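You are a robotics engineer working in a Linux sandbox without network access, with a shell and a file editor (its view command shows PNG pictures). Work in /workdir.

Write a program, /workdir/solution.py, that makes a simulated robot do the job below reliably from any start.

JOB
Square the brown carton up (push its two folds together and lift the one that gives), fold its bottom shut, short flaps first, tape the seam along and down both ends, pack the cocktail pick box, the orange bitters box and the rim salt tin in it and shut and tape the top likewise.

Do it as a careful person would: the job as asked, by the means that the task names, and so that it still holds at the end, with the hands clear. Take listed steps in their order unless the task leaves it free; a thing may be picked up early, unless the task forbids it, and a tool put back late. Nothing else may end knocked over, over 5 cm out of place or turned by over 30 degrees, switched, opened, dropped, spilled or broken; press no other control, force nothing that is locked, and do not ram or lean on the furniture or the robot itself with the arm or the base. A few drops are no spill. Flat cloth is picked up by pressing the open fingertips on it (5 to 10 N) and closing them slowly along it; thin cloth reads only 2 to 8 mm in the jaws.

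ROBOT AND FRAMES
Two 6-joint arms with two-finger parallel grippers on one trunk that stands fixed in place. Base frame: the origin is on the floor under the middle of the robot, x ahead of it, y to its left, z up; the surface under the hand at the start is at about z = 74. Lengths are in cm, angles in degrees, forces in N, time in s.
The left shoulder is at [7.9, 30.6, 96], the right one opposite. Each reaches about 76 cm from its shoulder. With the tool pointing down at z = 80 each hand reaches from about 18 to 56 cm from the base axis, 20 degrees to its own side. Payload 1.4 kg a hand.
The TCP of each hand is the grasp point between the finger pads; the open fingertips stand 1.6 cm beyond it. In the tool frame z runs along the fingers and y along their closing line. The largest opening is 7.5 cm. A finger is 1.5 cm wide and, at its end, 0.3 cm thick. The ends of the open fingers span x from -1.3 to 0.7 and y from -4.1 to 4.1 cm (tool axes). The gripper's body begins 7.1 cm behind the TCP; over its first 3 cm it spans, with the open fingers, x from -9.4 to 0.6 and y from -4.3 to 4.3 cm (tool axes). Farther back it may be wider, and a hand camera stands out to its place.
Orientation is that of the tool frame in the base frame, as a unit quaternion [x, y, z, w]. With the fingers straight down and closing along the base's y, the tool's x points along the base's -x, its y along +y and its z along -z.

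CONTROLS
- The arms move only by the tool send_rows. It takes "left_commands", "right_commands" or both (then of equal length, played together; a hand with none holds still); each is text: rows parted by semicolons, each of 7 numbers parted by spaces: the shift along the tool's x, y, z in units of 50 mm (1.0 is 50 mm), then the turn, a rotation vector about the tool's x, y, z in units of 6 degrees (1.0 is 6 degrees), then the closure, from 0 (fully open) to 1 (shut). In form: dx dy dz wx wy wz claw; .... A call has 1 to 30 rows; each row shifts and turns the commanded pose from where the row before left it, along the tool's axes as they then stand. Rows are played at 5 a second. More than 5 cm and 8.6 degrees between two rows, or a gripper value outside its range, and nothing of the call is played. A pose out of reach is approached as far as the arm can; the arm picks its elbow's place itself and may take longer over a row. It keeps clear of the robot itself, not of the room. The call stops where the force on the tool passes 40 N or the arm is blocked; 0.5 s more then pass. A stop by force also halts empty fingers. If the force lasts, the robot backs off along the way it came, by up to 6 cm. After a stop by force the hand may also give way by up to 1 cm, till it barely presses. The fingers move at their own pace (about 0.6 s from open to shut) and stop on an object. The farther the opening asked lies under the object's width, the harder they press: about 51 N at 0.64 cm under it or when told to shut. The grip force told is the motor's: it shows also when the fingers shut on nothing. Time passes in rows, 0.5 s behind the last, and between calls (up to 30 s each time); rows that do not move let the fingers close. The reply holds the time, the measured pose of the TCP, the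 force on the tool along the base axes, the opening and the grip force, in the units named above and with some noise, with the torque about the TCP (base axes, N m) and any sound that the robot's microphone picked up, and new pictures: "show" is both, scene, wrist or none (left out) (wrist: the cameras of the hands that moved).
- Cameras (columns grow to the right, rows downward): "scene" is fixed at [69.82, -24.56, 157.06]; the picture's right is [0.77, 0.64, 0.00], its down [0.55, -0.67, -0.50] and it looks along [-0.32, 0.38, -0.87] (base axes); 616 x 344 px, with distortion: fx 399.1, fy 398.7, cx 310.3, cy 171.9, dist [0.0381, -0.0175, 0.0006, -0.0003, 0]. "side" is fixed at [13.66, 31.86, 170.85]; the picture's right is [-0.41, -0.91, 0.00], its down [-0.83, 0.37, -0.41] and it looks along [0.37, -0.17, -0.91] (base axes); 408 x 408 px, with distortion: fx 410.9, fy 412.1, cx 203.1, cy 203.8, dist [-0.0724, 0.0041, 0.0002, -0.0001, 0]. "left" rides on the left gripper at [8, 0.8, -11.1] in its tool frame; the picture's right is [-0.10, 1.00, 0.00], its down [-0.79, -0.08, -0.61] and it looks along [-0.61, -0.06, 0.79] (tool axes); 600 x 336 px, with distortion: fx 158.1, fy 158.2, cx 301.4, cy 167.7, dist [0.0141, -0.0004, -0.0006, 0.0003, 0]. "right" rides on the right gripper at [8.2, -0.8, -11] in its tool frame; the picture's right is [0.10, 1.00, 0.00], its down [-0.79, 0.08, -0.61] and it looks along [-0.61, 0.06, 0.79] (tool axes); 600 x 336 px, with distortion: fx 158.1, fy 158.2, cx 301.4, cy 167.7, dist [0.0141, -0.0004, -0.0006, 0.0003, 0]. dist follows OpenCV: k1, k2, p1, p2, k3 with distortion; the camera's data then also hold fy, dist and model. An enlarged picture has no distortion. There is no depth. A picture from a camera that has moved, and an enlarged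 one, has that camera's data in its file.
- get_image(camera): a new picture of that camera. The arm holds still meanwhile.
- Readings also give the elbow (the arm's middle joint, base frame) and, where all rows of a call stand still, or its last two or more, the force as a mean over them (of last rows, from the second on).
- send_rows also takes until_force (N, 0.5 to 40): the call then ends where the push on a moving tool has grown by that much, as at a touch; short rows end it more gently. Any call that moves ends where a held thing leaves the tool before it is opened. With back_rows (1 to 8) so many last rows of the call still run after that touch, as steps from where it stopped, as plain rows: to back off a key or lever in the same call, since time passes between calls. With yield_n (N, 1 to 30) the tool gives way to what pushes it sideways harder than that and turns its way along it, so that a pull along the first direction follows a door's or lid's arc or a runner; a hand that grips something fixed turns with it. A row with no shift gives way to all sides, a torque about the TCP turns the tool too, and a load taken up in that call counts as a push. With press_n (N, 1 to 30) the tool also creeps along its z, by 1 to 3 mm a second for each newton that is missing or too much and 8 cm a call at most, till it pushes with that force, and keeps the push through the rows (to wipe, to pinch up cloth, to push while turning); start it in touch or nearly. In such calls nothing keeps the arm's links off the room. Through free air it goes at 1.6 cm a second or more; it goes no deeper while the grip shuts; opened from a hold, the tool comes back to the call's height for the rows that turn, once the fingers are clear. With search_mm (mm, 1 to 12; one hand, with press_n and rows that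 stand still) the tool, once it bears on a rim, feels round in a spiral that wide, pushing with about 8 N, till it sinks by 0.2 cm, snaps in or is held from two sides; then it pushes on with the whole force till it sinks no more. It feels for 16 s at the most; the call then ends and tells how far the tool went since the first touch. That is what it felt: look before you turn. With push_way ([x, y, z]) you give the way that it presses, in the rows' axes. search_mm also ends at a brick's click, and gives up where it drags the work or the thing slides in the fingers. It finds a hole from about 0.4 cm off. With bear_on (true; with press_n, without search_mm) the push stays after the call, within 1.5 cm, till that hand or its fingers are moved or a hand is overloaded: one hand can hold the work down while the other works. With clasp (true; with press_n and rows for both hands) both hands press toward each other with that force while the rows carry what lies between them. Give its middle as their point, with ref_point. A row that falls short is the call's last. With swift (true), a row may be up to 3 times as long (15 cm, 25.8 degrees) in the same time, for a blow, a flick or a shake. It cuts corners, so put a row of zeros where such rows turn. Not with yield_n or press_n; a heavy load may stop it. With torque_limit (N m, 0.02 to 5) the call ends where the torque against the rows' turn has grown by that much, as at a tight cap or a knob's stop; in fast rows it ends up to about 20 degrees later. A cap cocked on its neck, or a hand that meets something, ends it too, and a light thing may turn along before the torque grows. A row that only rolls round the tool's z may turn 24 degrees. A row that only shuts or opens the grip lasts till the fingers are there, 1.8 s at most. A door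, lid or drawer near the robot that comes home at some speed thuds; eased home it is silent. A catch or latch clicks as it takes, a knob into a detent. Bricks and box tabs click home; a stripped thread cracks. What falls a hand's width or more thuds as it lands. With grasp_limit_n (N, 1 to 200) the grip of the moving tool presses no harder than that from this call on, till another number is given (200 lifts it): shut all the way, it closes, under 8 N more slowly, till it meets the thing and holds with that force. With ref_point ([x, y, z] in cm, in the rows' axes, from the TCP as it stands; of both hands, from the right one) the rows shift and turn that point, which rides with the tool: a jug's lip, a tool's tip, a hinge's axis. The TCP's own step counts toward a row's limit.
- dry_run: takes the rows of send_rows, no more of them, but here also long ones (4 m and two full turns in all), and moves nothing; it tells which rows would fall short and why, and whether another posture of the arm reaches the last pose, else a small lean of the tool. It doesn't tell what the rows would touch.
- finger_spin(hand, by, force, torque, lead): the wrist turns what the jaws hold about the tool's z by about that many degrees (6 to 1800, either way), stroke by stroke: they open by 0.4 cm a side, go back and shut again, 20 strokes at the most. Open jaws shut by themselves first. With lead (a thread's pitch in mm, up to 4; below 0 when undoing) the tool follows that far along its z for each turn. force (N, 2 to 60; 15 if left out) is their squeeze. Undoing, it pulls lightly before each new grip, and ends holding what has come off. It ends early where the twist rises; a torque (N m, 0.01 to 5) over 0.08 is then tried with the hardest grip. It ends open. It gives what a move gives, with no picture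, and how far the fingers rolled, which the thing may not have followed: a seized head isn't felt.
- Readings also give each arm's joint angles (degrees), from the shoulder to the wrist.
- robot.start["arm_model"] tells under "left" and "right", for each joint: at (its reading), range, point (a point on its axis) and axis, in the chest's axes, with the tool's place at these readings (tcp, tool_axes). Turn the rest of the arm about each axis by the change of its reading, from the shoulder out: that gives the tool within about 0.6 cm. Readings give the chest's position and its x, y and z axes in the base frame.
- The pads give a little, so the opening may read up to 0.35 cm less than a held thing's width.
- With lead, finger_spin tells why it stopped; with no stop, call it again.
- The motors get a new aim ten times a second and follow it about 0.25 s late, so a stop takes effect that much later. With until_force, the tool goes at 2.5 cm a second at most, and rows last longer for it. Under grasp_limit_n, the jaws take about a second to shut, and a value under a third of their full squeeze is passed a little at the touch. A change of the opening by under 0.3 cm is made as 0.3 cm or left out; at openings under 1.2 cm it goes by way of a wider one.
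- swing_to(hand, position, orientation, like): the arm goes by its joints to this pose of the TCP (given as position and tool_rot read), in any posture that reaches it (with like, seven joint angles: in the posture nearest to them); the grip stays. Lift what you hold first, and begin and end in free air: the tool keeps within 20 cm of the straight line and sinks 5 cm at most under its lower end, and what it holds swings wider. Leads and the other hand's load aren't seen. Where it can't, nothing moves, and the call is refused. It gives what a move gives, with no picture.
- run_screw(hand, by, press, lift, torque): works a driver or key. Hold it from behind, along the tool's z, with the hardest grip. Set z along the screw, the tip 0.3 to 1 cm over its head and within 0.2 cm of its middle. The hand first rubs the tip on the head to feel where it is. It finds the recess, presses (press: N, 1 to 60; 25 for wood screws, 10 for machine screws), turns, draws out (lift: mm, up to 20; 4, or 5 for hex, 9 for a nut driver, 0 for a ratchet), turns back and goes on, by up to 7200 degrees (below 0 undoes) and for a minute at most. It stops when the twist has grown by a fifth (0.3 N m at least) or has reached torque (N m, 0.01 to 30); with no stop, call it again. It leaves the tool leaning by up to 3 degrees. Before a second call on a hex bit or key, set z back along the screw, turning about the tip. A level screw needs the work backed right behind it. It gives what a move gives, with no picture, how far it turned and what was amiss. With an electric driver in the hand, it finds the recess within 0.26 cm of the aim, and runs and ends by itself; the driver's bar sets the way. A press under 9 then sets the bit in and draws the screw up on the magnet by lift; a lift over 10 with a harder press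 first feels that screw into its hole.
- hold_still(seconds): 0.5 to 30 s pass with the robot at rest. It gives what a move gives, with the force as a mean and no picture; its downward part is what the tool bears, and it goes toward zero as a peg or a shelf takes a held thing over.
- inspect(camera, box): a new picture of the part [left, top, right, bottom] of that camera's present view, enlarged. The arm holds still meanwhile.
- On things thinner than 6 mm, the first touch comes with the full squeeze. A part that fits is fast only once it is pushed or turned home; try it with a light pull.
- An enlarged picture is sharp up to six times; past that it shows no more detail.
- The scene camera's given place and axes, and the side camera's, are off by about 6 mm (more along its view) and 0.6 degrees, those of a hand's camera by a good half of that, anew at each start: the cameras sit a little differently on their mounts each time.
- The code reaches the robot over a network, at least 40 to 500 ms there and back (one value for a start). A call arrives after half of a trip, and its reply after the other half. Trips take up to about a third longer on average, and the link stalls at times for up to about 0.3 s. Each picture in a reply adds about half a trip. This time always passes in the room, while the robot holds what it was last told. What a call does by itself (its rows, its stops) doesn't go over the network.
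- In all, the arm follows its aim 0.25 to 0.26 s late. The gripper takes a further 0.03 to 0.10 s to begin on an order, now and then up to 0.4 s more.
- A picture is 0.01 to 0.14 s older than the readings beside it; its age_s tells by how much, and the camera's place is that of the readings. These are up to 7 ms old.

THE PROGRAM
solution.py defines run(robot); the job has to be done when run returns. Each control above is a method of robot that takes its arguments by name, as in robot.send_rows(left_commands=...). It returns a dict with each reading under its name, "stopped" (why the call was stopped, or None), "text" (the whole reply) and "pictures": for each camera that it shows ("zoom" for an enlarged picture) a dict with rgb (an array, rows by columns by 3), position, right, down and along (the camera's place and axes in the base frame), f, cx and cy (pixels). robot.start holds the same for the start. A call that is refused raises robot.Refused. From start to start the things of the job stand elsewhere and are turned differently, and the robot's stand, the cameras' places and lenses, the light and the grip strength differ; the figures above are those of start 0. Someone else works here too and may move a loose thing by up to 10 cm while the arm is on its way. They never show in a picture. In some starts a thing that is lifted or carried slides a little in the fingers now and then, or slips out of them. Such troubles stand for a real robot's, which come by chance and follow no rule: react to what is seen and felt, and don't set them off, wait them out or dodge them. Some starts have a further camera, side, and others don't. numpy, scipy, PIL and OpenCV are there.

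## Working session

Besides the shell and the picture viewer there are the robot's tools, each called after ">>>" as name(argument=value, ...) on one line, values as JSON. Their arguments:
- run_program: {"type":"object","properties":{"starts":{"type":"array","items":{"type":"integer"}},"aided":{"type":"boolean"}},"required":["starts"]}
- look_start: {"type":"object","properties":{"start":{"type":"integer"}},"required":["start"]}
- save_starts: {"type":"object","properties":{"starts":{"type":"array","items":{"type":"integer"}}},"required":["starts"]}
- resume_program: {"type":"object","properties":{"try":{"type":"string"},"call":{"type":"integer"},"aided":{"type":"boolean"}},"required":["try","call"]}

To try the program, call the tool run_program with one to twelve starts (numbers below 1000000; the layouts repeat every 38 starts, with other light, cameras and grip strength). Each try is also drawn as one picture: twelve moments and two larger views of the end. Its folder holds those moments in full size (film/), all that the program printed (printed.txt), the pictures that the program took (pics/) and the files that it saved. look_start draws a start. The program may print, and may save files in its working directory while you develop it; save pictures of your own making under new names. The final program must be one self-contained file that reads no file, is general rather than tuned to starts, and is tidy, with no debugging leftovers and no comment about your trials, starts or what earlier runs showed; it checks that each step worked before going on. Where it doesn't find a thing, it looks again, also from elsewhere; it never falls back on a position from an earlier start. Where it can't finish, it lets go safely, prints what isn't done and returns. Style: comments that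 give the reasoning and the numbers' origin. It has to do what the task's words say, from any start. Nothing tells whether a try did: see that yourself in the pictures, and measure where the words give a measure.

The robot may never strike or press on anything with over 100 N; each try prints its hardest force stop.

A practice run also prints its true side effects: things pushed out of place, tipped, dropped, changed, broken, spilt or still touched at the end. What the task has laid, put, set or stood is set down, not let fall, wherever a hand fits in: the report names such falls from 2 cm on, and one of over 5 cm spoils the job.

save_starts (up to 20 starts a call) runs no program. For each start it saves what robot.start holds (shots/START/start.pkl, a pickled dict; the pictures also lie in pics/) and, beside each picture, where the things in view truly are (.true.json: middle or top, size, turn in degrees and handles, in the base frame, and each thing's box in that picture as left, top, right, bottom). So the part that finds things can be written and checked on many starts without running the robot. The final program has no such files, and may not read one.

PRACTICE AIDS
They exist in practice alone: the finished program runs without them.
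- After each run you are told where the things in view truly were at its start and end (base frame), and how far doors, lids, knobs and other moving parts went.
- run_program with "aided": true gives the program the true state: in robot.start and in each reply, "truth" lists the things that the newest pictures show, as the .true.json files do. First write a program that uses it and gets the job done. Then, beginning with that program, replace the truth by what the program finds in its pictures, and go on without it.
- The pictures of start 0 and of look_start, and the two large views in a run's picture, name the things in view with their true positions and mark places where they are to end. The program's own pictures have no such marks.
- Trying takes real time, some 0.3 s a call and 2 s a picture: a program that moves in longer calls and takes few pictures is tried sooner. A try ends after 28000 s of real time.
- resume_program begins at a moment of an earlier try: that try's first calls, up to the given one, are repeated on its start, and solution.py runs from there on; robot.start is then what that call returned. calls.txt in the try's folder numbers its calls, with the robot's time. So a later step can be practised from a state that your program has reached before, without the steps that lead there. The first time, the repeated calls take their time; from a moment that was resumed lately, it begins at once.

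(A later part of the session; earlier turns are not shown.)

```bash
cd /workdir; cat src/a_geometry.py src/b_arms.py src/c_things.py
```

```text
import functools
import itertools

import cv2
import numpy as np
from scipy.spatial.transform import Rotation

# ---------------------------------------------------------------- geometry
# Poses are 4 x 4 matrices (or stacks of them), in cm and degrees.

EX, EY, EZ = np.eye(3)
TABLE = 74.0
LEFT, RIGHT = HANDS = ("left", "right")
OTHER = {LEFT: RIGHT, RIGHT: LEFT}


def vec(*a):
    return np.array(a, float)


def norm(v):
    return np.sqrt((np.asarray(v) ** 2).sum(-1))


def unit(v):
    return np.asarray(v) / (norm(v)[..., None] + 1e-12)


def dot(a, b):
    return (a * b).sum(-1)


def sin(d):
    return np.sin(np.radians(d))


def cos(d):
    return np.cos(np.radians(d))


def angle(y, x):
    return np.degrees(np.arctan2(y, x))


def wrap(d):
    return (d + 180) % 360 - 180


def pose(p=(0, 0, 0), r=np.eye(3)):
    t = np.zeros(np.broadcast_shapes(np.shape(p)[:-1], np.shape(r)[:-2]) + (4, 4))
    t[..., :3, :3], t[..., :3, 3], t[..., 3, 3] = r, p, 1
    return t


def shift(x, y, z):
    return pose(np.stack(np.broadcast_arrays(x, y, z), -1))


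def spin(axis, degrees):
    i, j = (axis + 1) % 3, (axis + 2) % 3
    t = np.zeros(np.shape(degrees) + (4, 4))
    t[..., axis, axis] = t[..., 3, 3] = 1
    t[..., i, i] = t[..., j, j] = cos(degrees)
    t[..., j, i] = sin(degrees)
    t[..., i, j] = -t[..., j, i]
    return t


def rx(degrees):
    return spin(0, degrees)


def ry(degrees):
    return spin(1, degrees)


def rz(degrees):
    return spin(2, degrees)


def nudge(x):
    """The pose for a shift and a rotation vector."""
    return pose(x[:3], cv2.Rodrigues(np.radians(x[3:6]))[0])


def inv(t):
    r = np.swapaxes(t[..., :3, :3], -1, -2)
    return pose(-(r @ t[..., :3, 3:])[..., 0], r)


def at(t, p):
    """Point(s) p of frame(s) t."""
    p = np.asarray(p, float)
    if p.ndim == 1:
        return t[..., :3, :3] @ p + t[..., :3, 3]
    return p @ np.swapaxes(t[..., :3, :3], -1, -2) + t[..., None, :3, 3]


def place(t):
    return t[..., :3, 3]


def heading(t, axis=0):
    return angle(t[..., 1, axis], t[..., 0, axis])


def rotvec(t):
    return Rotation.from_matrix(t[..., :3, :3]).as_rotvec(degrees=True)


def between(a, b, count):
    """count evenly spaced poses after a, the last of them b."""
    s = np.linspace(0, 1, count + 1)[1:, None]
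    r = Rotation.from_rotvec(rotvec(inv(a) @ b) * s, degrees=True).as_matrix()
    return pose(place(a) + s * (place(b) - place(a)), a[:3, :3] @ r)


def choices(*ranges):
    """Every combination of the ranges' values, as one array per range."""
    return [g.ravel() for g in np.meshgrid(*[np.array(r, float) for r in ranges], indexing="ij")]


# ---------------------------------------------------------------- the arms
# Link lengths and ranges are those of robot.start["arm_model"]. The joints are: azimuth,
# shoulder, elbow, wrist pitch, wrist swing and roll. A posture q holds their true angles.

MOUNT = {LEFT: vec(6, 30, 96), RIGHT: vec(6, -30, 96)}
LOW = vec(-148, -88, 25, -88, -88, -118)
HIGH = vec(148, 118, 175, 88, 88, 118)
LINKS = [(shift(0, 0, 0), 2, 1), (shift(2, 0, 0), 1, 1), (shift(0, 0, 26.4), 1, 1),
         (shift(-6, 0, 24.5), 1, 1), (shift(0, 0, 7.4), 0, -1), (shift(0, 0, 0), 2, 1)]
TOOL = shift(4.4, 0, 16.63)
TIP, WIDE = vec(0, 0, 1.6), 7.5
WEIGHTS = [(1, (0, 0, 13), 12.7), (2, (-6, 0, 12), 9.8), (3, (-3, 0, 5), 7.8), (5, (0, 0, 6), 8.8)]
SOFTNESS = np.degrees(1 / vec(260, 260, 260, 12, 12, 10))  # degrees that a motor gives per N m

# What the motors' readings leave out, as usual value and spread: the joints' zeros, their
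# flex per N m, the play in the azimuth, the arm's seat on the trunk and the camera's on the hand.
FAULTS, FAULT_SPREADS = np.array(
    [(0, 1), (0, 1), (0, 1), (0, 3), (0, 2), (0, 5)]
    + [(.03, .001), (.035, .03), (.02, .03), (.45, .25), (.9, .3), (.5, .001)]
    + [(.17, .1)]
    + [(0, .6), (0, .4), (-.35, .3), (0, .5), (-1.2, .5), (0, .001)]
    + [(0, .3)] * 3 + [(0, .35)] * 3).T


class Arm:
    """The kinematics of one arm with its faults; without them, as the robot believes it to be."""

    def __init__(self, hand, faults=0 * FAULTS):
        self.hand, self.faults = hand, faults
        self.zeros, self.flex, play, seat, camera = np.split(faults, (6, 12, 13, 19))
        self.play = play * np.eye(6)[0]
        self.base, self.camera_seat = pose(MOUNT[hand]) @ nudge(seat), nudge(camera)

    def links(self, q):
        """The frames of the six links and the tool."""
        t, frames = self.base, []
        for i, (step, axis, sign) in enumerate(LINKS):
            t = t @ step @ spin(axis, sign * q[..., i])
            frames.append(t)
        return frames + [t @ TOOL]

    def tool(self, q):
        return self.links(q)[-1]

    def joints(self, t):
        """Closed-form inverse of tool. Beyond reach, the elbow leaves its range."""
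        t = inv(self.base) @ t
        x, z, wrist = t[..., :3, 0], t[..., :3, 2], at(t, -place(TOOL))
        azimuth = angle(wrist[..., 1], wrist[..., 0])
        out = np.stack([cos(azimuth), sin(azimuth), 0 * azimuth], -1)
        pitch = wrap(angle(dot(z, out), z[..., 2]) - 130) + 130
        swing = np.degrees(np.arcsin(np.clip(dot(z, np.cross(EZ, out)), -1, 1)))
        unrolled = cos(pitch)[..., None] * out - sin(pitch)[..., None] * EZ
        roll = angle(dot(np.cross(unrolled, x), z), dot(unrolled, x))
        r, h = dot(wrist, out) - 2 - 7.4 * sin(pitch), wrist[..., 2] - 7.4 * cos(pitch)
        upper, fore = 26.4, np.hypot(6, 24.5)
        c = (r * r + h * h - upper ** 2 - fore ** 2) / (2 * upper * fore)
        bend = np.degrees(np.arccos(np.clip(c, -1, 1)))
        shoulder = angle(r, h) - angle(fore * sin(bend), upper + fore * cos(bend))
        elbow = bend + angle(6, 24.5)
        return np.stack([azimuth, shoulder, elbow - 200 * np.maximum(c - 1, 0),
                         pitch - shoulder - elbow, swing, roll], -1)

    def leeway(self, q):
        """Degrees to the nearest end of a joint's range."""
        return np.minimum(q - self.zeros - LOW, HIGH + self.zeros - q).min(-1)

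    def torques(self, q, loads):
        """The joints' torques for exerting these (link, point on it, force) loads."""
        frames, torque = self.links(q), 0 * q
        axes = np.stack([sign * f[..., :3, axis] for f, (_, axis, sign) in zip(frames, LINKS)], -2)
        pivots = np.stack([place(f) for f in frames[:6]], -2)
        for link, point, force in loads:
            lever = at(frames[link], point)[..., None, :] - pivots
            torque = torque + dot(axes, np.cross(lever, force[..., None, :])) / 100 * (np.arange(6) <= link)
        return torque

    def misreading(self, q, way=0):
        """True angles less read ones, for an empty hand whose joints last turned that way."""
        weights = [(link, point, weight * EZ) for link, point, weight in WEIGHTS]
        return self.zeros - self.flex * self.torques(q, weights) - self.play * way


def beads(a, b, count):
    return list(np.linspace(a, b, count))


# The arm as balls (x, y, z, radius) in the frames of its links, measured from pictures.
BALLS = {
    0: [(0, 0, -7, 3.8), (1, 0, -1, 4.8)],
    1: beads((0, 0, 6, 3.4), (0, 0, 21, 3.4), 5) + [(0, 0, 26.4, 4.8)],
    2: [(-4.5, 0, 3, 4.6)] + beads((-6, 0, 8, 3.3), (-6, 0, 20, 3.3), 4) + [(-6, 0, 24.5, 4.5)],
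    3: [(-3.5, 0, 3.5, 3.6), (-6.8, 0, 7.4, 3.7)],
    5: [(0, 0, 0, 3.6), (0, 0, 4, 3.6)],
    6: [(x, y, -8.4, 1.9) for x in (-7.8, -4.4, -1) for y in (-2.9, 0, 2.9)]
       + beads((1.5, 0, -11.5, 1), (5.5, 0, -11.5, 1), 3) + [(8.6, 0, -11.8, 1.9)],
}
# One finger, from its tip to its heel; y counts from its inner face.
FINGER = np.array([(0, .15, 1.2, .45), (-.3, .3, .2, .6), (-.3, .5, -1.2, .85), (-1.7, .5, -1, .8),
                   (-.5, .9, -3, 1.1), (-3.4, 1, -2.6, 1.2), (-.9, 1.4, -5.3, 1.5),
                   (-4.4, 1.4, -4.6, 1.6), (-6.4, 1.2, -3.9, 1.3), (-8.4, 1.2, -4.5, 1.3)])
RADII = np.array([b[3] for group in BALLS.values() for b in group] + 2 * list(FINGER[:, 3]))
LINK_OF = np.array([link for link, group in BALLS.items() for _ in group] + 2 * len(FINGER) * [7])


class Body:
    """An arm with its jaws at some width and, as balls in the tool's frame, what it carries."""

    def __init__(self, arm, width=0., cargo=np.zeros((0, 4))):
        self.arm, self.radii = arm, np.concatenate([RADII, cargo[:, 3]])
        self.link = np.concatenate([LINK_OF, np.full(len(cargo), 8)])
        finger = FINGER[:, :3] + (0, width / 2, 0)
        self.in_hand = np.concatenate([finger, finger * (1, -1, 1), cargo[:, :3]])

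    def balls(self, q):
        frames = self.arm.links(q)
        parts = [at(frames[i], np.array(group)[:, :3]) for i, group in BALLS.items()]
        return np.concatenate(parts + [at(frames[6], self.in_hand)], -2)


# ---------------------------------------------------------------- the things
# A model is a list of (shape, pose). Colours are chromaticities as View computes them.

CARD, TAPE, RED = (.11, .13), (.23, .21), (.48, .02)
ORANGE, BLUE, GREEN, PAINT = (.3, .21), (-.07, -.17), (-.18, .09), (-.03, -.11)


class Shape:
    """A box, or with round_=True an upright cylinder, given by its half sizes."""

    def __init__(self, half, colour=None, round_=False):
        self.half, self.colour, self.round = vec(*half), colour, round_
        if colour is None:
            return
        if round_:
            a = np.arange(0, 360, 15)
            ring = np.stack([cos(a), sin(a), 0 * a], 1) * self.half
        else:
            ring = np.array([(1, 1, 0), (-1, 1, 0), (-1, -1, 0), (1, -1, 0)]) * self.half
        ahead, up = np.roll(ring, -1, 0), EZ * self.half
        sides = unit(np.cross(ahead - ring, EZ))
        samples = []
        for i, (a, b, side) in enumerate(zip(ring, ahead, sides)):
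            for start, end, face in ((a + up, b + up, EZ), (a - up, b - up, -EZ),
                                     (a - up, a + up, sides[i - 1])):
                count = round(norm(end - start) / .75)
                samples += [(start + (end - start) * (k + .5) / count, unit(end - start), side, face)
                            for k in range(count)]
        # Points along the edges, the edge's direction there, and the normals of its two faces.
        self.points, self.ways, self.face_a, self.face_b = np.array(samples).transpose(1, 0, 2)

    def distance(self, p):
        d = np.abs(p) - self.half
        if self.round:
            d = np.stack([norm(p[..., :2]) - self.half[0], d[..., 2]], -1)
        return norm(np.maximum(d, 0)) + np.minimum(d.max(-1), 0)

    def hit(self, eye, rays):
        """How far along each ray it is entered (inf if missed)."""
        with np.errstate(divide="ignore", invalid="ignore"):
            a, b = (-self.half - eye) / rays, (self.half - eye) / rays
            enter, leave = np.minimum(a, b), np.maximum(a, b)
            if self.round:
                square = dot(rays[:, :2], rays[:, :2])
                middle = -(rays[:, :2] @ eye[:2]) / square
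                chord = np.sqrt(middle ** 2 - (eye[:2] @ eye[:2] - self.half[0] ** 2) / square)
                enter[:, 0], leave[:, 0] = middle - chord, middle + chord
            enter, leave = enter.max(1), leave.min(1)
            return np.where((enter < leave) & (enter > 0), enter, np.inf)


def moved(t, model):
    return [(shape, t @ local) for shape, local in model]


def gaps(points, model, horizon=11):
    """How far each point is from the model; beyond the horizon that does not matter."""
    flat = points.reshape(-1, 3)
    nearest = np.full(len(flat), 99.)
    for shape, t in model:
        local = (flat - place(t)) @ t[:3, :3]
        within = np.abs(local) < shape.half + horizon
        close = np.flatnonzero(within[:, 0] & within[:, 1] & within[:, 2])
        nearest[close] = np.minimum(nearest[close], shape.distance(local[close]))
    return nearest.reshape(points.shape[:-1])


# The carton: 21 x 15 inside, card 0.35 thick. Its frame lies in its middle when it is square,
# x across, y along its length and z toward the end that is being shut. The four walls are
# numbered counter-clockwise from the one at -x, so that the even ones are the long ones.
THICK, FLAP = .35, 7.66
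HINGE = (5.05, 4.66, 5.05, 4.66)
WALLS = [Shape((THICK / 2, w, h), CARD) for w, h in zip((10.5, 7.5) * 2, HINGE)]
FLAPS = [Shape((THICK / 2, w, FLAP / 2), CARD) for w in (10.25, 7.2) * 2]
OPEN, SHUT = (0, 0, 0, 0), (90, 90, 90, 90)


def corners(opening):
    """The inner corners, when the fold between walls 0 and 3 has opened by that angle."""
    a, b, across = vec(-7.5, 10.5, 0), vec(-7.5, -10.5, 0), 15 * vec(sin(opening), -cos(opening), 0)
    return a, b, b + across, a + across


def wall_frame(i, opening=90):
    """In the middle of wall i, with x pointing into the carton."""
    ends = corners(opening)
    along = ends[(i + 1) % 4] - ends[i]
    return pose(ends[i] + along / 2) @ rz(angle(along[0], -along[1])) @ shift(-THICK / 2, 0, 0)


def flap_frame(i, fold, opening=90):
    """In the middle of upper flap i's hinge, with z toward its free edge."""
    return wall_frame(i, opening) @ shift(0, 0, HINGE[i]) @ ry(fold)


def carton_model(opening=90, upper=OPEN, lower=OPEN):
    """Four walls, four upper flaps, four lower flaps."""
    walls = [wall_frame(i, opening) for i in range(4)]
    model = list(zip(WALLS, walls))
    for sign, folds in ((1, upper), (-1, lower)):
        model += [(FLAPS[i], walls[i] @ pose(sign * HINGE[i] * EZ) @ ry(sign * folds[i]) @ pose(sign * FLAP / 2 * EZ))
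                  for i in range(4)]
    return model


LYING = shift(0, 0, 7.5 + THICK) @ ry(-90)  # from the table under wall 0 to the carton's frame

# The tape gun as it lies on its side: x toward its nose, y toward the side of its blade.
ROLLER, ROLLER_RADIUS, HANDLE_Y = vec(14.05, -5.2, 0), 1.2, -1.7
GUN = [(Shape((6, 1.05, 1.4), RED), shift(-9.3, HANDLE_Y, 0)),
       (Shape((3.7, 3.7, .05), RED, True), shift(3.3, .75, 2.45)),
       (Shape((5.5, 5.5, 2.6), round_=True), shift(3.3, .75, -.25)),
       (Shape((ROLLER_RADIUS, ROLLER_RADIUS, 2.7), round_=True), pose(ROLLER)),
       (Shape((4, 1.9, 2.7)), shift(9.7, -2.1, 0) @ rz(-35))]
CARTON, TAPE_GUN, GUN_BOARD, GIFT_BOARD, LEAFLET = "carton", "tape gun", "tape gun board", "gift board", "leaflet"
PICKS, BITTERS, SALT = GOODS = ("cocktail pick box", "orange bitters box", "rim salt tin")
BOARD = .9
MODELS = {
    TAPE_GUN: GUN,
    GUN_BOARD: [(Shape((17, 8, BOARD / 2), CARD), pose())],
    GIFT_BOARD: [(Shape((8, 14, BOARD / 2), CARD), pose())],
    LEAFLET: [(Shape((.5, 22, 14.1)), shift(9.65 + 4.4 * side, 0, 13.2) @ ry(-20 * side)) for side in (-1, 1)],
    PICKS: [(Shape((6, 2.25, 1.1), BLUE), pose())],
    BITTERS: [(Shape((5.5, 2, 2), ORANGE), pose())],
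    SALT: [(Shape((2.7, 2.7, 1.85), round_=True), pose()), (Shape((2.72, 2.72, 1.35), GREEN, True), shift(0, 0, -.55)),
           (Shape((2.35, 2.35, .05), GREEN, True), shift(0, 0, 1.85))],
}
RESTS = {TAPE_GUN: 2.9, PICKS: 1.1, BITTERS: 2, SALT: 1.9}  # height of a thing's middle over its base
TURNS = {TAPE_GUN: range(0, 360, 10), PICKS: range(0, 180, 12), BITTERS: range(0, 180, 12), SALT: [0]}
# The beam that carries the arms and the mast on it.
TRUNK = [(Shape((12, 43, 3)), shift(4, 0, 82.4)), (Shape((2.5, 2.5, 45), round_=True), shift(0, 0, 130))]
TABLE_TOP = [(Shape((150, 150, 10)), shift(0, 0, TABLE - 10))]
CEILING = [(Shape((150, 150, 10)), shift(0, 0, 150))]  # lamps hang above 140 cm
FLAT, FLAT_MIDDLE = moved(LYING, carton_model(2)), vec(0, -7.5, 0)


def beyond(direction, distance):
    """All that lies farther than the distance in that direction, as a part of a model."""
    return Shape((50, 200, 100)), rz(direction) @ shift(distance + 50, 0, 100)
```

```bash
cd /workdir; cat src/d_seeing.py src/e_paths.py src/f_rig.py src/g_bench.py
```

```text
# ---------------------------------------------------------------- seeing

class View:
    """A picture, the camera's pose as told and as found (eye), and how the robot stood."""

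    def __init__(self, camera, picture, stance):
        self.camera, self.stance = camera, stance
        self.rgb = np.array(picture["rgb"], np.float32)
        # Where the red is burnt out, it is restored as for brown: as far over green as that is over blue.
        red, green, blue = self.rgb.transpose(2, 0, 1)
        red += np.clip((red - 240) / 10, 0, 1) * np.maximum(2 * green - blue - red, 0)
        soft = cv2.GaussianBlur(self.rgb, (0, 0), .8) + 6
        self.chroma = -1.5 * np.diff(soft) / soft.sum(-1, keepdims=True)
        axes = np.column_stack([picture[k] for k in ("right", "down", "along")])
        self.eye = self.told = pose(picture["position"], Rotation.from_matrix(axes).as_matrix())
        self.focus = vec(picture["f"], picture.get("fy", picture["f"]))
        self.centre = vec(picture["cx"], picture["cy"]) - .5  # counted from the first pixel's middle
        self.lens = picture.get("dist", [0] * 5)
        self.balls = self.radii = None

    def settle(self, arms, seats):
        """Place the camera and the robot's balls by a calibration."""
        if self.camera in HANDS:
            self.eye = hand_eye(arms[self.camera], *self.stance[self.camera][:2], self.told)
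        else:
            self.eye = self.told @ nudge(seats[self.camera])
        balls = np.concatenate([Body(arms[hand], width).balls(read + arms[hand].misreading(read, way))
                                for hand, (read, way, width) in self.stance.items()])
        radii = np.tile(RADII, 2)
        away = norm(balls - place(self.eye)) > radii + 2.5  # the rest is this very camera's housing
        self.balls, self.radii = balls[away], radii[away] + .3
        return self

    def project(self, points, eye=None):
        eye = self.eye if eye is None else eye
        local = (points - place(eye)) @ eye[:3, :3]
        depth = np.maximum(local[..., 2], .25 * norm(local[..., :2]) + 1e-6)  # behind: off the picture
        x, y = local[..., 0] / depth, local[..., 1] / depth
        k1, k2, p1, p2, k3 = self.lens
        r = np.minimum(x * x + y * y, 1.3 * dot(self.centre, self.centre) / self.focus[0] ** 2)
        scale = 1 + r * (k1 + r * (k2 + r * k3)) + 2 * (p1 * y + p2 * x)
        return self.centre + self.focus * np.stack([x * scale + p2 * r, y * scale + p1 * r], -1)

    def read(self, image, pixels):
        """The image at a table of pixels."""
        return cv2.remap(image, pixels.astype(np.float32), None, cv2.INTER_LINEAR, borderMode=cv2.BORDER_REPLICATE)

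    def shows(self, points, others=()):
        """Which of the points are in the picture, and behind neither the robot nor the others."""
        pixels, eye = self.project(points), place(self.eye)
        seen = ((pixels > 3) & (pixels < vec(*self.rgb.shape[1::-1]) - 4)).all(-1)
        rays, balls = points[seen] - eye, self.balls - eye
        along = (unit(rays) @ balls.T).astype(np.float32)
        hidden = ((along > np.sqrt(dot(balls, balls) - self.radii ** 2)) & (along < norm(rays)[:, None])).any(1)
        seen[seen] = ~hidden & (first_hit(eye, rays, TRUNK + list(others)) > 1)
        return seen


def hand_eye(arm, read, way, told):
    """Where a hand's camera truly is when the motors read so and it is told to be there."""
    return arm.tool(read + arm.misreading(read, way)) @ inv(Arm(arm.hand).tool(read)) @ told @ arm.camera_seat


def first_hit(eye, rays, model):
    nearest = np.full(len(rays), np.inf)
    for shape, t in model:
        nearest = np.minimum(nearest, shape.hit((eye - place(t)) @ t[:3, :3], rays @ t[:3, :3]))
    return nearest


def likeness(chroma, colour):
    """1 at the colour, falling to 0 at 65 % of its distance from grey."""
    colour = np.asarray(colour)
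    return np.clip(2 - norm(chroma - colour) / (.325 * norm(colour)), 0, 1)


class Outline:
    """Points on the edges at which a view should show a model against another colour."""

    def __init__(self, view, model, others=()):
        self.view, eye, rows = view, place(view.eye), []
        for i, (shape, t) in enumerate(model):
            if shape.colour is None:
                continue
            sight = unit((eye - place(t)) @ t[:3, :3] - shape.points)
            rim = dot(sight, shape.face_a) * dot(sight, shape.face_b) < 0
            local, out = shape.points[rim], unit(np.cross(sight, shape.ways)[rim])
            out *= np.sign(dot(out, (shape.face_a + shape.face_b)[rim]))[:, None]
            rows.append(np.column_stack([np.full(len(local), i), local, at(t, local), out @ t[:3, :3].T,
                                         shape.ways[rim] @ t[:3, :3].T, np.tile(shape.colour, (len(local), 1))]))
        rows = np.concatenate(rows)
        points, out = rows[:, 4:7], rows[:, 7:10]
        solids = list(model) + list(others)
        keep = view.shows(points + .05 * out, solids)
        for colour in {shape.colour for shape, _ in model} - {None}:
            alike = [(shape, t) for shape, t in solids if shape.colour == colour]
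            mine = keep & (rows[:, 13:] == colour).all(1)
            for step in (.2, .8):
                keep[mine] &= np.isinf(first_hit(eye, (points + step * out)[mine] - eye, alike))
        part, self.local, self.points, self.out, ways, self.colour = np.split(rows[keep], (1, 4, 7, 10, 13), 1)
        self.part = part[:, 0].astype(int)
        self.pixels = view.project(self.points)
        along = unit(view.project(self.points + .05 * ways) - self.pixels)
        self.normal = along[:, ::-1] * (1, -1)
        scale = dot(view.project(self.points + .05 * self.out) - self.pixels, self.normal) / .05
        self.normal *= np.sign(scale)[:, None]
        self.scale = np.abs(scale)  # pixels per cm
        self.found = np.zeros(len(self.part), bool)

    def match(self, reach):
        """Move each pixel, by up to reach cm along its normal, to where the model's colour ends."""
        if not len(self.part):
            return self
        view, index = self.view, np.arange(len(self.part))
        blur = np.maximum(1.2, .1 * self.scale)[:, None] * self.normal
        steps = np.linspace(-1, 1, 41) * np.maximum(reach * self.scale, 1.5)[:, None]
        line = self.pixels[:, None] + steps[..., None] * self.normal[:, None]
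        inside, outside = [norm(view.read(view.chroma, line + s * blur[:, None]) - self.colour[:, None])
                           / norm(self.colour)[:, None] for s in (-1.4, 1.4)]
        contrast = np.minimum(outside, 1) - np.maximum(inside, .15)
        best = (contrast * (1 - .35 * np.abs(np.linspace(-1, 1, 41)))).argmax(1)
        self.found = contrast[index, best] > .2
        # Chromaticity leans toward the brighter side, so the exact place is that of the raw colours' step.
        fine = np.linspace(-2.2, 2.2, 23)
        pixels = line[index, best]
        for _ in range(2):
            profile = view.read(view.rgb, pixels[:, None] + fine[:, None] * blur[:, None])
            tint = dot(np.diff(profile), self.colour[:, None])
            rise = np.maximum(np.diff(tint, axis=1), 0) ** 2 + 1e-9
            pixels = pixels + blur * (rise @ (fine[1:] - .1) / rise.sum(1))[:, None]
        self.pixels = pixels
        return self

    def misses(self, model, eye=None):
        """How far, in cm, the model's edges lie from the pixels that were found."""
        t = np.array([t for _, t in model])[self.part]
        points = (t[:, :3, :3] @ self.local[..., None])[..., 0] + place(t)
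        return (dot(self.view.project(points, eye) - self.pixels, self.normal) / self.scale)[self.found]


def solve(misses, x, spread, scale, noise=.15):
    """One robust Gauss-Newton step. x is expected near 0, within spread; misses beyond scale fade out."""
    e = misses(x)
    slopes = np.array([(misses(x + d) - e) / .01 for d in .01 * np.eye(len(x))]).T
    prior, step = np.diag((noise / np.asarray(spread, float)) ** 2), 0 * x
    for widen in (3, 2, 1.4, 1, 1, 1):
        weight = 1 / (1 + ((e + slopes @ step) / (scale * widen)) ** 2) ** 2
        step = -np.linalg.solve(slopes.T @ (slopes * weight[:, None]) + prior, slopes.T @ (weight * e) + prior @ x)
    return x + step


def fit(build, spread, views, others=(), reaches=(1.5, .8, .4, .3)):
    """The parameters x for which the model build(x) matches the views.

    Also returns the share and the number of the outline's points that agree to 2 mm.
    """
    x = np.zeros(len(spread))
    for reach in reaches:
        outlines = [Outline(view, build(x), others).match(reach) for view in views]

        def misses(x):
            model = build(x)
            return np.concatenate([outline.misses(model) for outline in outlines])

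        x = solve(misses, x, spread, reach / 2)
    agreed = int((np.abs(misses(x)) < .2).sum())
    return x, agreed / max(1, sum(len(outline.part) for outline in outlines)), agreed


def ground(middle, radius, height):
    """A square table of points, 1 cm apart, at one height."""
    steps = np.arange(-radius, radius + 1.)
    return np.stack(np.broadcast_arrays(middle[0] + steps[:, None], middle[1] + steps, height), -1)


def chart(views, points, colour, others=()):
    """How much of the colour the views show at the points, on average; a little where none sees."""
    total, count = .1, .3
    for view in views:
        seen = view.shows(points, others)
        total, count = total + seen * likeness(view.read(view.chroma, view.project(points)), colour), count + seen
    return total / count


def guesses(model, views, middle, radius, turns, others=(), count=4):
    """Poses around the middle at which level slices through a model have its colours, and the rim has not."""
    size = int(max(norm(at(t, shape.points)[:, :2]).max() for shape, t in model if shape.colour)) + 4
    slices = {(shape.colour, round(at(t, shape.points)[:, 2].max())): at(t, shape.points)[:, 2].max()
              for shape, t in model if shape.colour}
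    scores = 0
    for (colour, _), height in slices.items():
        found = chart(views, ground(middle, radius + size, middle[2] + height), colour, others)
        alike = [part for part in model if part[0].colour == colour]
        layer = []
        for turn in turns:
            distance = gaps(ground((0, 0), size, height), moved(rz(turn), alike))
            inside, rim = distance < .5, (distance > 1.2) & (distance < 3.2)
            stencil = inside / inside.sum() - rim / rim.sum()
            layer.append(cv2.filter2D(found, -1, stencil * np.sqrt(inside.sum()))[size:-size, size:-size])
        scores = scores + np.array(layer)
    poses = []
    for _ in range(count):
        k, i, j = np.unravel_index(scores.argmax(), scores.shape)
        poses.append(pose(middle + vec(i - radius, j - radius, 0)) @ rz(turns[k]))
        scores[np.abs(wrap(np.array(turns) - turns[k])) < 25, max(i - 3, 0):i + 4, max(j - 3, 0):j + 4] = -np.inf
    return poses


def slid(t, x):
    """The pose t, shifted by x[:2] and turned by x[2] on the table."""
    return pose(place(t) + (x[0], x[1], 0), rz(x[2])[:3, :3] @ t[:3, :3])


def find(model, views, middle, radius, turns, others=()):
    """The best pose for a thing that lies somewhere around the middle, and the share of its outline that agrees."""
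    results = []
    for guess in guesses(model, views, middle, radius, turns, others):
        x, share, count = fit(lambda x: moved(slid(guess, x), model), (2, 2, 10), views, others)
        results.append((count / (count / max(share, .01) + 15), slid(guess, x)))
        if results[-1][0] > .7:
            break
    return max(results, key=lambda result: result[0])[::-1]


# ---------------------------------------------------------------- paths

class Trouble(Exception):
    """A step cannot be done or has not worked."""


def gap_between(a, radii_a, b, radii_b):
    square = dot(a, a)[..., :, None] + dot(b, b)[..., None, :] - 2 * a @ np.swapaxes(b, -1, -2)
    return (np.sqrt(np.abs(square)) - radii_a[:, None] - radii_b).min((-1, -2))


def own_gap(body, balls):
    """The room between an arm's far end and the trunk, its own upper arm and its forearm."""
    def part(first, last):
        mine = (body.link >= first) & (body.link <= last)
        return balls[..., mine, :], body.radii[mine]

    far, radii = part(2, 8)
    return np.minimum.reduce([(gaps(far, TRUNK) - radii).min(-1), gap_between(*part(0, 1), *part(3, 8)),
                              gap_between(*part(2, 2), *part(6, 8)) + 1.5])


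def stride(a, b, degrees=2.):
    return np.linspace(a, b, 2 + int(np.abs((b - a) * (1, 1, 1, .6, .6, .5)).max() / degrees))


def route(start, goal, room, wanted, random):
    """A list of postures from start to goal along which room(q) keeps up to what is wanted.

    Two random trees are grown toward each other, and the path is then shortened.
    """
    ends = np.array([start, goal])
    at_ends = np.minimum(room(ends), wanted) - .15

    def free(a, b):
        """The part of the straight way from a to b that is free. Near a tight end, less room will do."""
        q = stride(a, b)
        need = np.minimum(wanted, (at_ends + .08 * np.maximum(norm(q[:, None] - ends) - 4, 0)).min(1))
        blocked = np.flatnonzero(room(q) < need)
        return (q[max(blocked[0] - 2, 0)], False) if len(blocked) else (b, True)

    def grow(tree, target):
        branch = min(tree, key=lambda branch: norm(branch[-1] - target))
        reached, arrived = free(branch[-1], target)
        if arrived or norm(reached - branch[-1]) > 3:
            tree.append(branch + [reached])
        return arrived

    trees = [[start]], [[goal]]
    for turn in range(500):
        mine, other = trees[::-1] if turn % 2 else trees
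        if turn:
            near = mine[random.integers(len(mine))][-1]
            grow(mine, np.clip(near + random.normal(0, 25, 6) - (0, 10, 10, 0, 0, 0), LOW + 9, HIGH - 9))
        if grow(other, mine[-1][-1]):
            break
    else:
        return None
    path = trees[0][-1] + trees[1][-1][-2::-1]
    for _ in range(40 * (len(path) > 2)):
        if len(path) > 2:
            i, j = sorted(random.choice(len(path) - 1, 2, replace=False))
            a, b = [path[k] + random.random() * (path[k + 1] - path[k]) for k in (i, j)]
            if free(path[i], path[j + 1])[1]:
                path[i + 1:j + 1] = []
            elif free(a, b)[1]:
                path[i + 1:j + 1] = [a, b]
    return path


# ---------------------------------------------------------------- the robot

class Blocked(Trouble):
    """A move was cut short."""


class Rig:
    """The robot, commanded by true postures and by the forces that its hands are to exert."""

    def __init__(self, robot):
        self.robot, self.reply, self.heard = robot, robot.start, ""
        self.arms = {hand: Arm(hand, FAULTS) for hand in HANDS}
        self.seats = {camera: np.zeros(6) for camera in ("scene", "side") if camera in robot.start["pictures"]}
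        self.width = {hand: WIDE for hand in HANDS}
        self.way = {hand: np.zeros(6) for hand in HANDS}
        self.command, self.aim = {}, {}
        self.take_up()

    def read(self, hand):
        """The motors' angles."""
        turn = Rotation.from_quat(self.reply[hand + "_tool_rot"]).as_matrix()
        return Arm(hand).joints(pose(self.reply[hand + "_position"], turn))

    def posture(self, hand):
        return self.read(hand) + self.arms[hand].misreading(self.read(hand), self.way[hand])

    def tool(self, hand):
        return self.arms[hand].tool(self.posture(hand))

    def opening(self, hand):
        return self.reply[hand + "_width"]

    def take_up(self, hands=HANDS):
        """After a stop, the robot's commanded pose is where the hand is."""
        for hand in hands:
            self.command[hand], self.aim[hand] = self.read(hand), self.posture(hand)

    def recalibrate(self, faults, seats):
        self.arms, self.seats = {hand: Arm(hand, faults[hand]) for hand in HANDS}, seats
        self.aim = {hand: self.posture(hand) for hand in HANDS}

    def view(self, camera, reply=None):
        picture = (reply or self.robot.get_image(camera=camera))["pictures"][camera]
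        stance = {hand: (self.read(hand), self.way[hand], self.opening(hand)) for hand in HANDS}
        return View(camera, picture, stance).settle(self.arms, self.seats)

    def move(self, paths, speed=8., loads=None, widths=None, rest=1, **options):
        """Take the hands through their postures in step, at up to speed cm/s, then rest for some rows.

        loads gives a hand's (point on the tool, force) pairs, and widths its opening; forces and
        openings may differ from posture to posture. The soft joints are led by what they will give.
        """
        commands, openings, effort = {}, {}, 0
        for hand, q in paths.items():
            arm, q = self.arms[hand], np.array(q)
            torques = arm.torques(q, [(6, *load) for load in (loads or {}).get(hand, ())])
            motors = q - arm.misreading(q) + torques * (SOFTNESS + arm.flex)
            commands[hand] = np.vstack([self.command[hand], np.clip(motors, LOW + 1, HIGH - 1)])
            openings[hand] = np.append(self.width[hand], np.zeros(len(q)) + (widths or {}).get(hand, self.width[hand]))
            # A degree at the shoulder moves the hand by about 0.6 cm, one at the wrist by about 0.3 cm.
            swing = np.abs(np.diff(commands[hand], axis=0))
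            travel = norm(np.diff(place(arm.tool(commands[hand])), axis=0))
            effort = np.maximum(effort, np.maximum(travel, norm(swing * (.6, .6, .45, .35, .35, .3))))
            self.aim[hand], self.width[hand] = q[-1], openings[hand][-1]
        counts = np.ceil(effort * 5 / speed + 1e-6).astype(int)
        times = np.concatenate([[0]] + [k + np.arange(1, n + 1) / n for k, n in enumerate(counts)] + [[len(counts)] * rest])
        rows = {}
        for hand, motors in commands.items():
            table = np.column_stack([np.interp(times, np.arange(len(motors)), c) for c in (*motors.T, openings[hand])])
            tools = Arm(hand).tool(table[:, :6])
            steps = inv(tools[:-1]) @ tools[1:]
            rows[hand] = np.column_stack([place(steps) / 5, rotvec(steps) / 6, np.clip(1 - table[1:, 6] / WIDE, 0, 1)])
            self.command[hand] = motors[-1]
        self.play(rows, options)

    def play(self, rows, options):
        rows = halved(rows)
        for first in range(0, max(map(len, rows.values())), 30):
            text = {hand + "_commands": ";".join(" ".join(f"{v:.6f}" for v in row) for row in table[first:first + 30])
                    for hand, table in rows.items()}
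            self.reply = self.robot.send_rows(**text, **options)
            self.heard += str(self.reply.get("heard", ""))
            reasons = [value for key, value in self.reply.items() if value and (key == "stopped" or "out of reach" in key)]
            if reasons:
                self.take_up(rows)
                raise Blocked(str(reasons[0]))


def halved(rows):
    """The rows, with each that is longer than the robot allows (5 cm, 8.6 degrees) cut in two."""
    long = np.any([(norm(table[:, :3]) > .98) | (norm(table[:, 3:6]) > 1.4) for table in rows.values()], 0)
    if not long.any():
        return rows
    result = {}
    for hand, table in rows.items():
        table = np.repeat(np.where(long[:, None], table * ([.5] * 6 + [1]), table), 1 + long, 0)
        second = np.cumsum(1 + long)[long] - 1
        table[second, :3] = Rotation.from_rotvec(-6 * table[second, 3:6], degrees=True).apply(table[second, :3])
        result[hand] = table
    return halved(result)


# ---------------------------------------------------------------- the workbench

# Folded up over their shoulders, the arms hide nothing on the table.
PARKED = vec(0, -50, 135, 65, 0, 0)


class Bench:
    """What stands where, and how a hand gets from one posture to another among it."""

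    def __init__(self, rig):
        self.rig, self.random = rig, np.random.default_rng(0)
        self.poses, self.models, self.walls = {}, dict(MODELS), []
        self.held = {hand: None for hand in HANDS}

    def solids(self, *left_out):
        return [part for name, t in self.poses.items() if name not in left_out for part in moved(t, self.models[name])]

    def body(self, hand):
        return Body(self.rig.arms[hand], self.rig.opening(hand))

    def room(self, hand):
        """The function that tells how much room the arm has in a posture."""
        body, other = self.body(hand), self.body(OTHER[hand])
        there, solids = other.balls(self.rig.aim[OTHER[hand]]), self.solids() + self.walls + TABLE_TOP + CEILING

        def room(q):
            balls = body.balls(q)
            return np.minimum.reduce([(gaps(balls, solids) - body.radii).min(-1), own_gap(body, balls) + 1,
                                      gap_between(balls, body.radii, there, other.radii)])
        return room

    def go(self, hand, goal, speed=22., wanted=3.):
        path = route(self.rig.aim[hand], goal, self.room(hand), wanted, self.random)
        if path is None:
            raise Trouble(f"the {hand} arm finds no free way")
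        self.rig.move({hand: np.repeat(path[1:], 2, 0)}, speed)  # a row's pause at each bend
```

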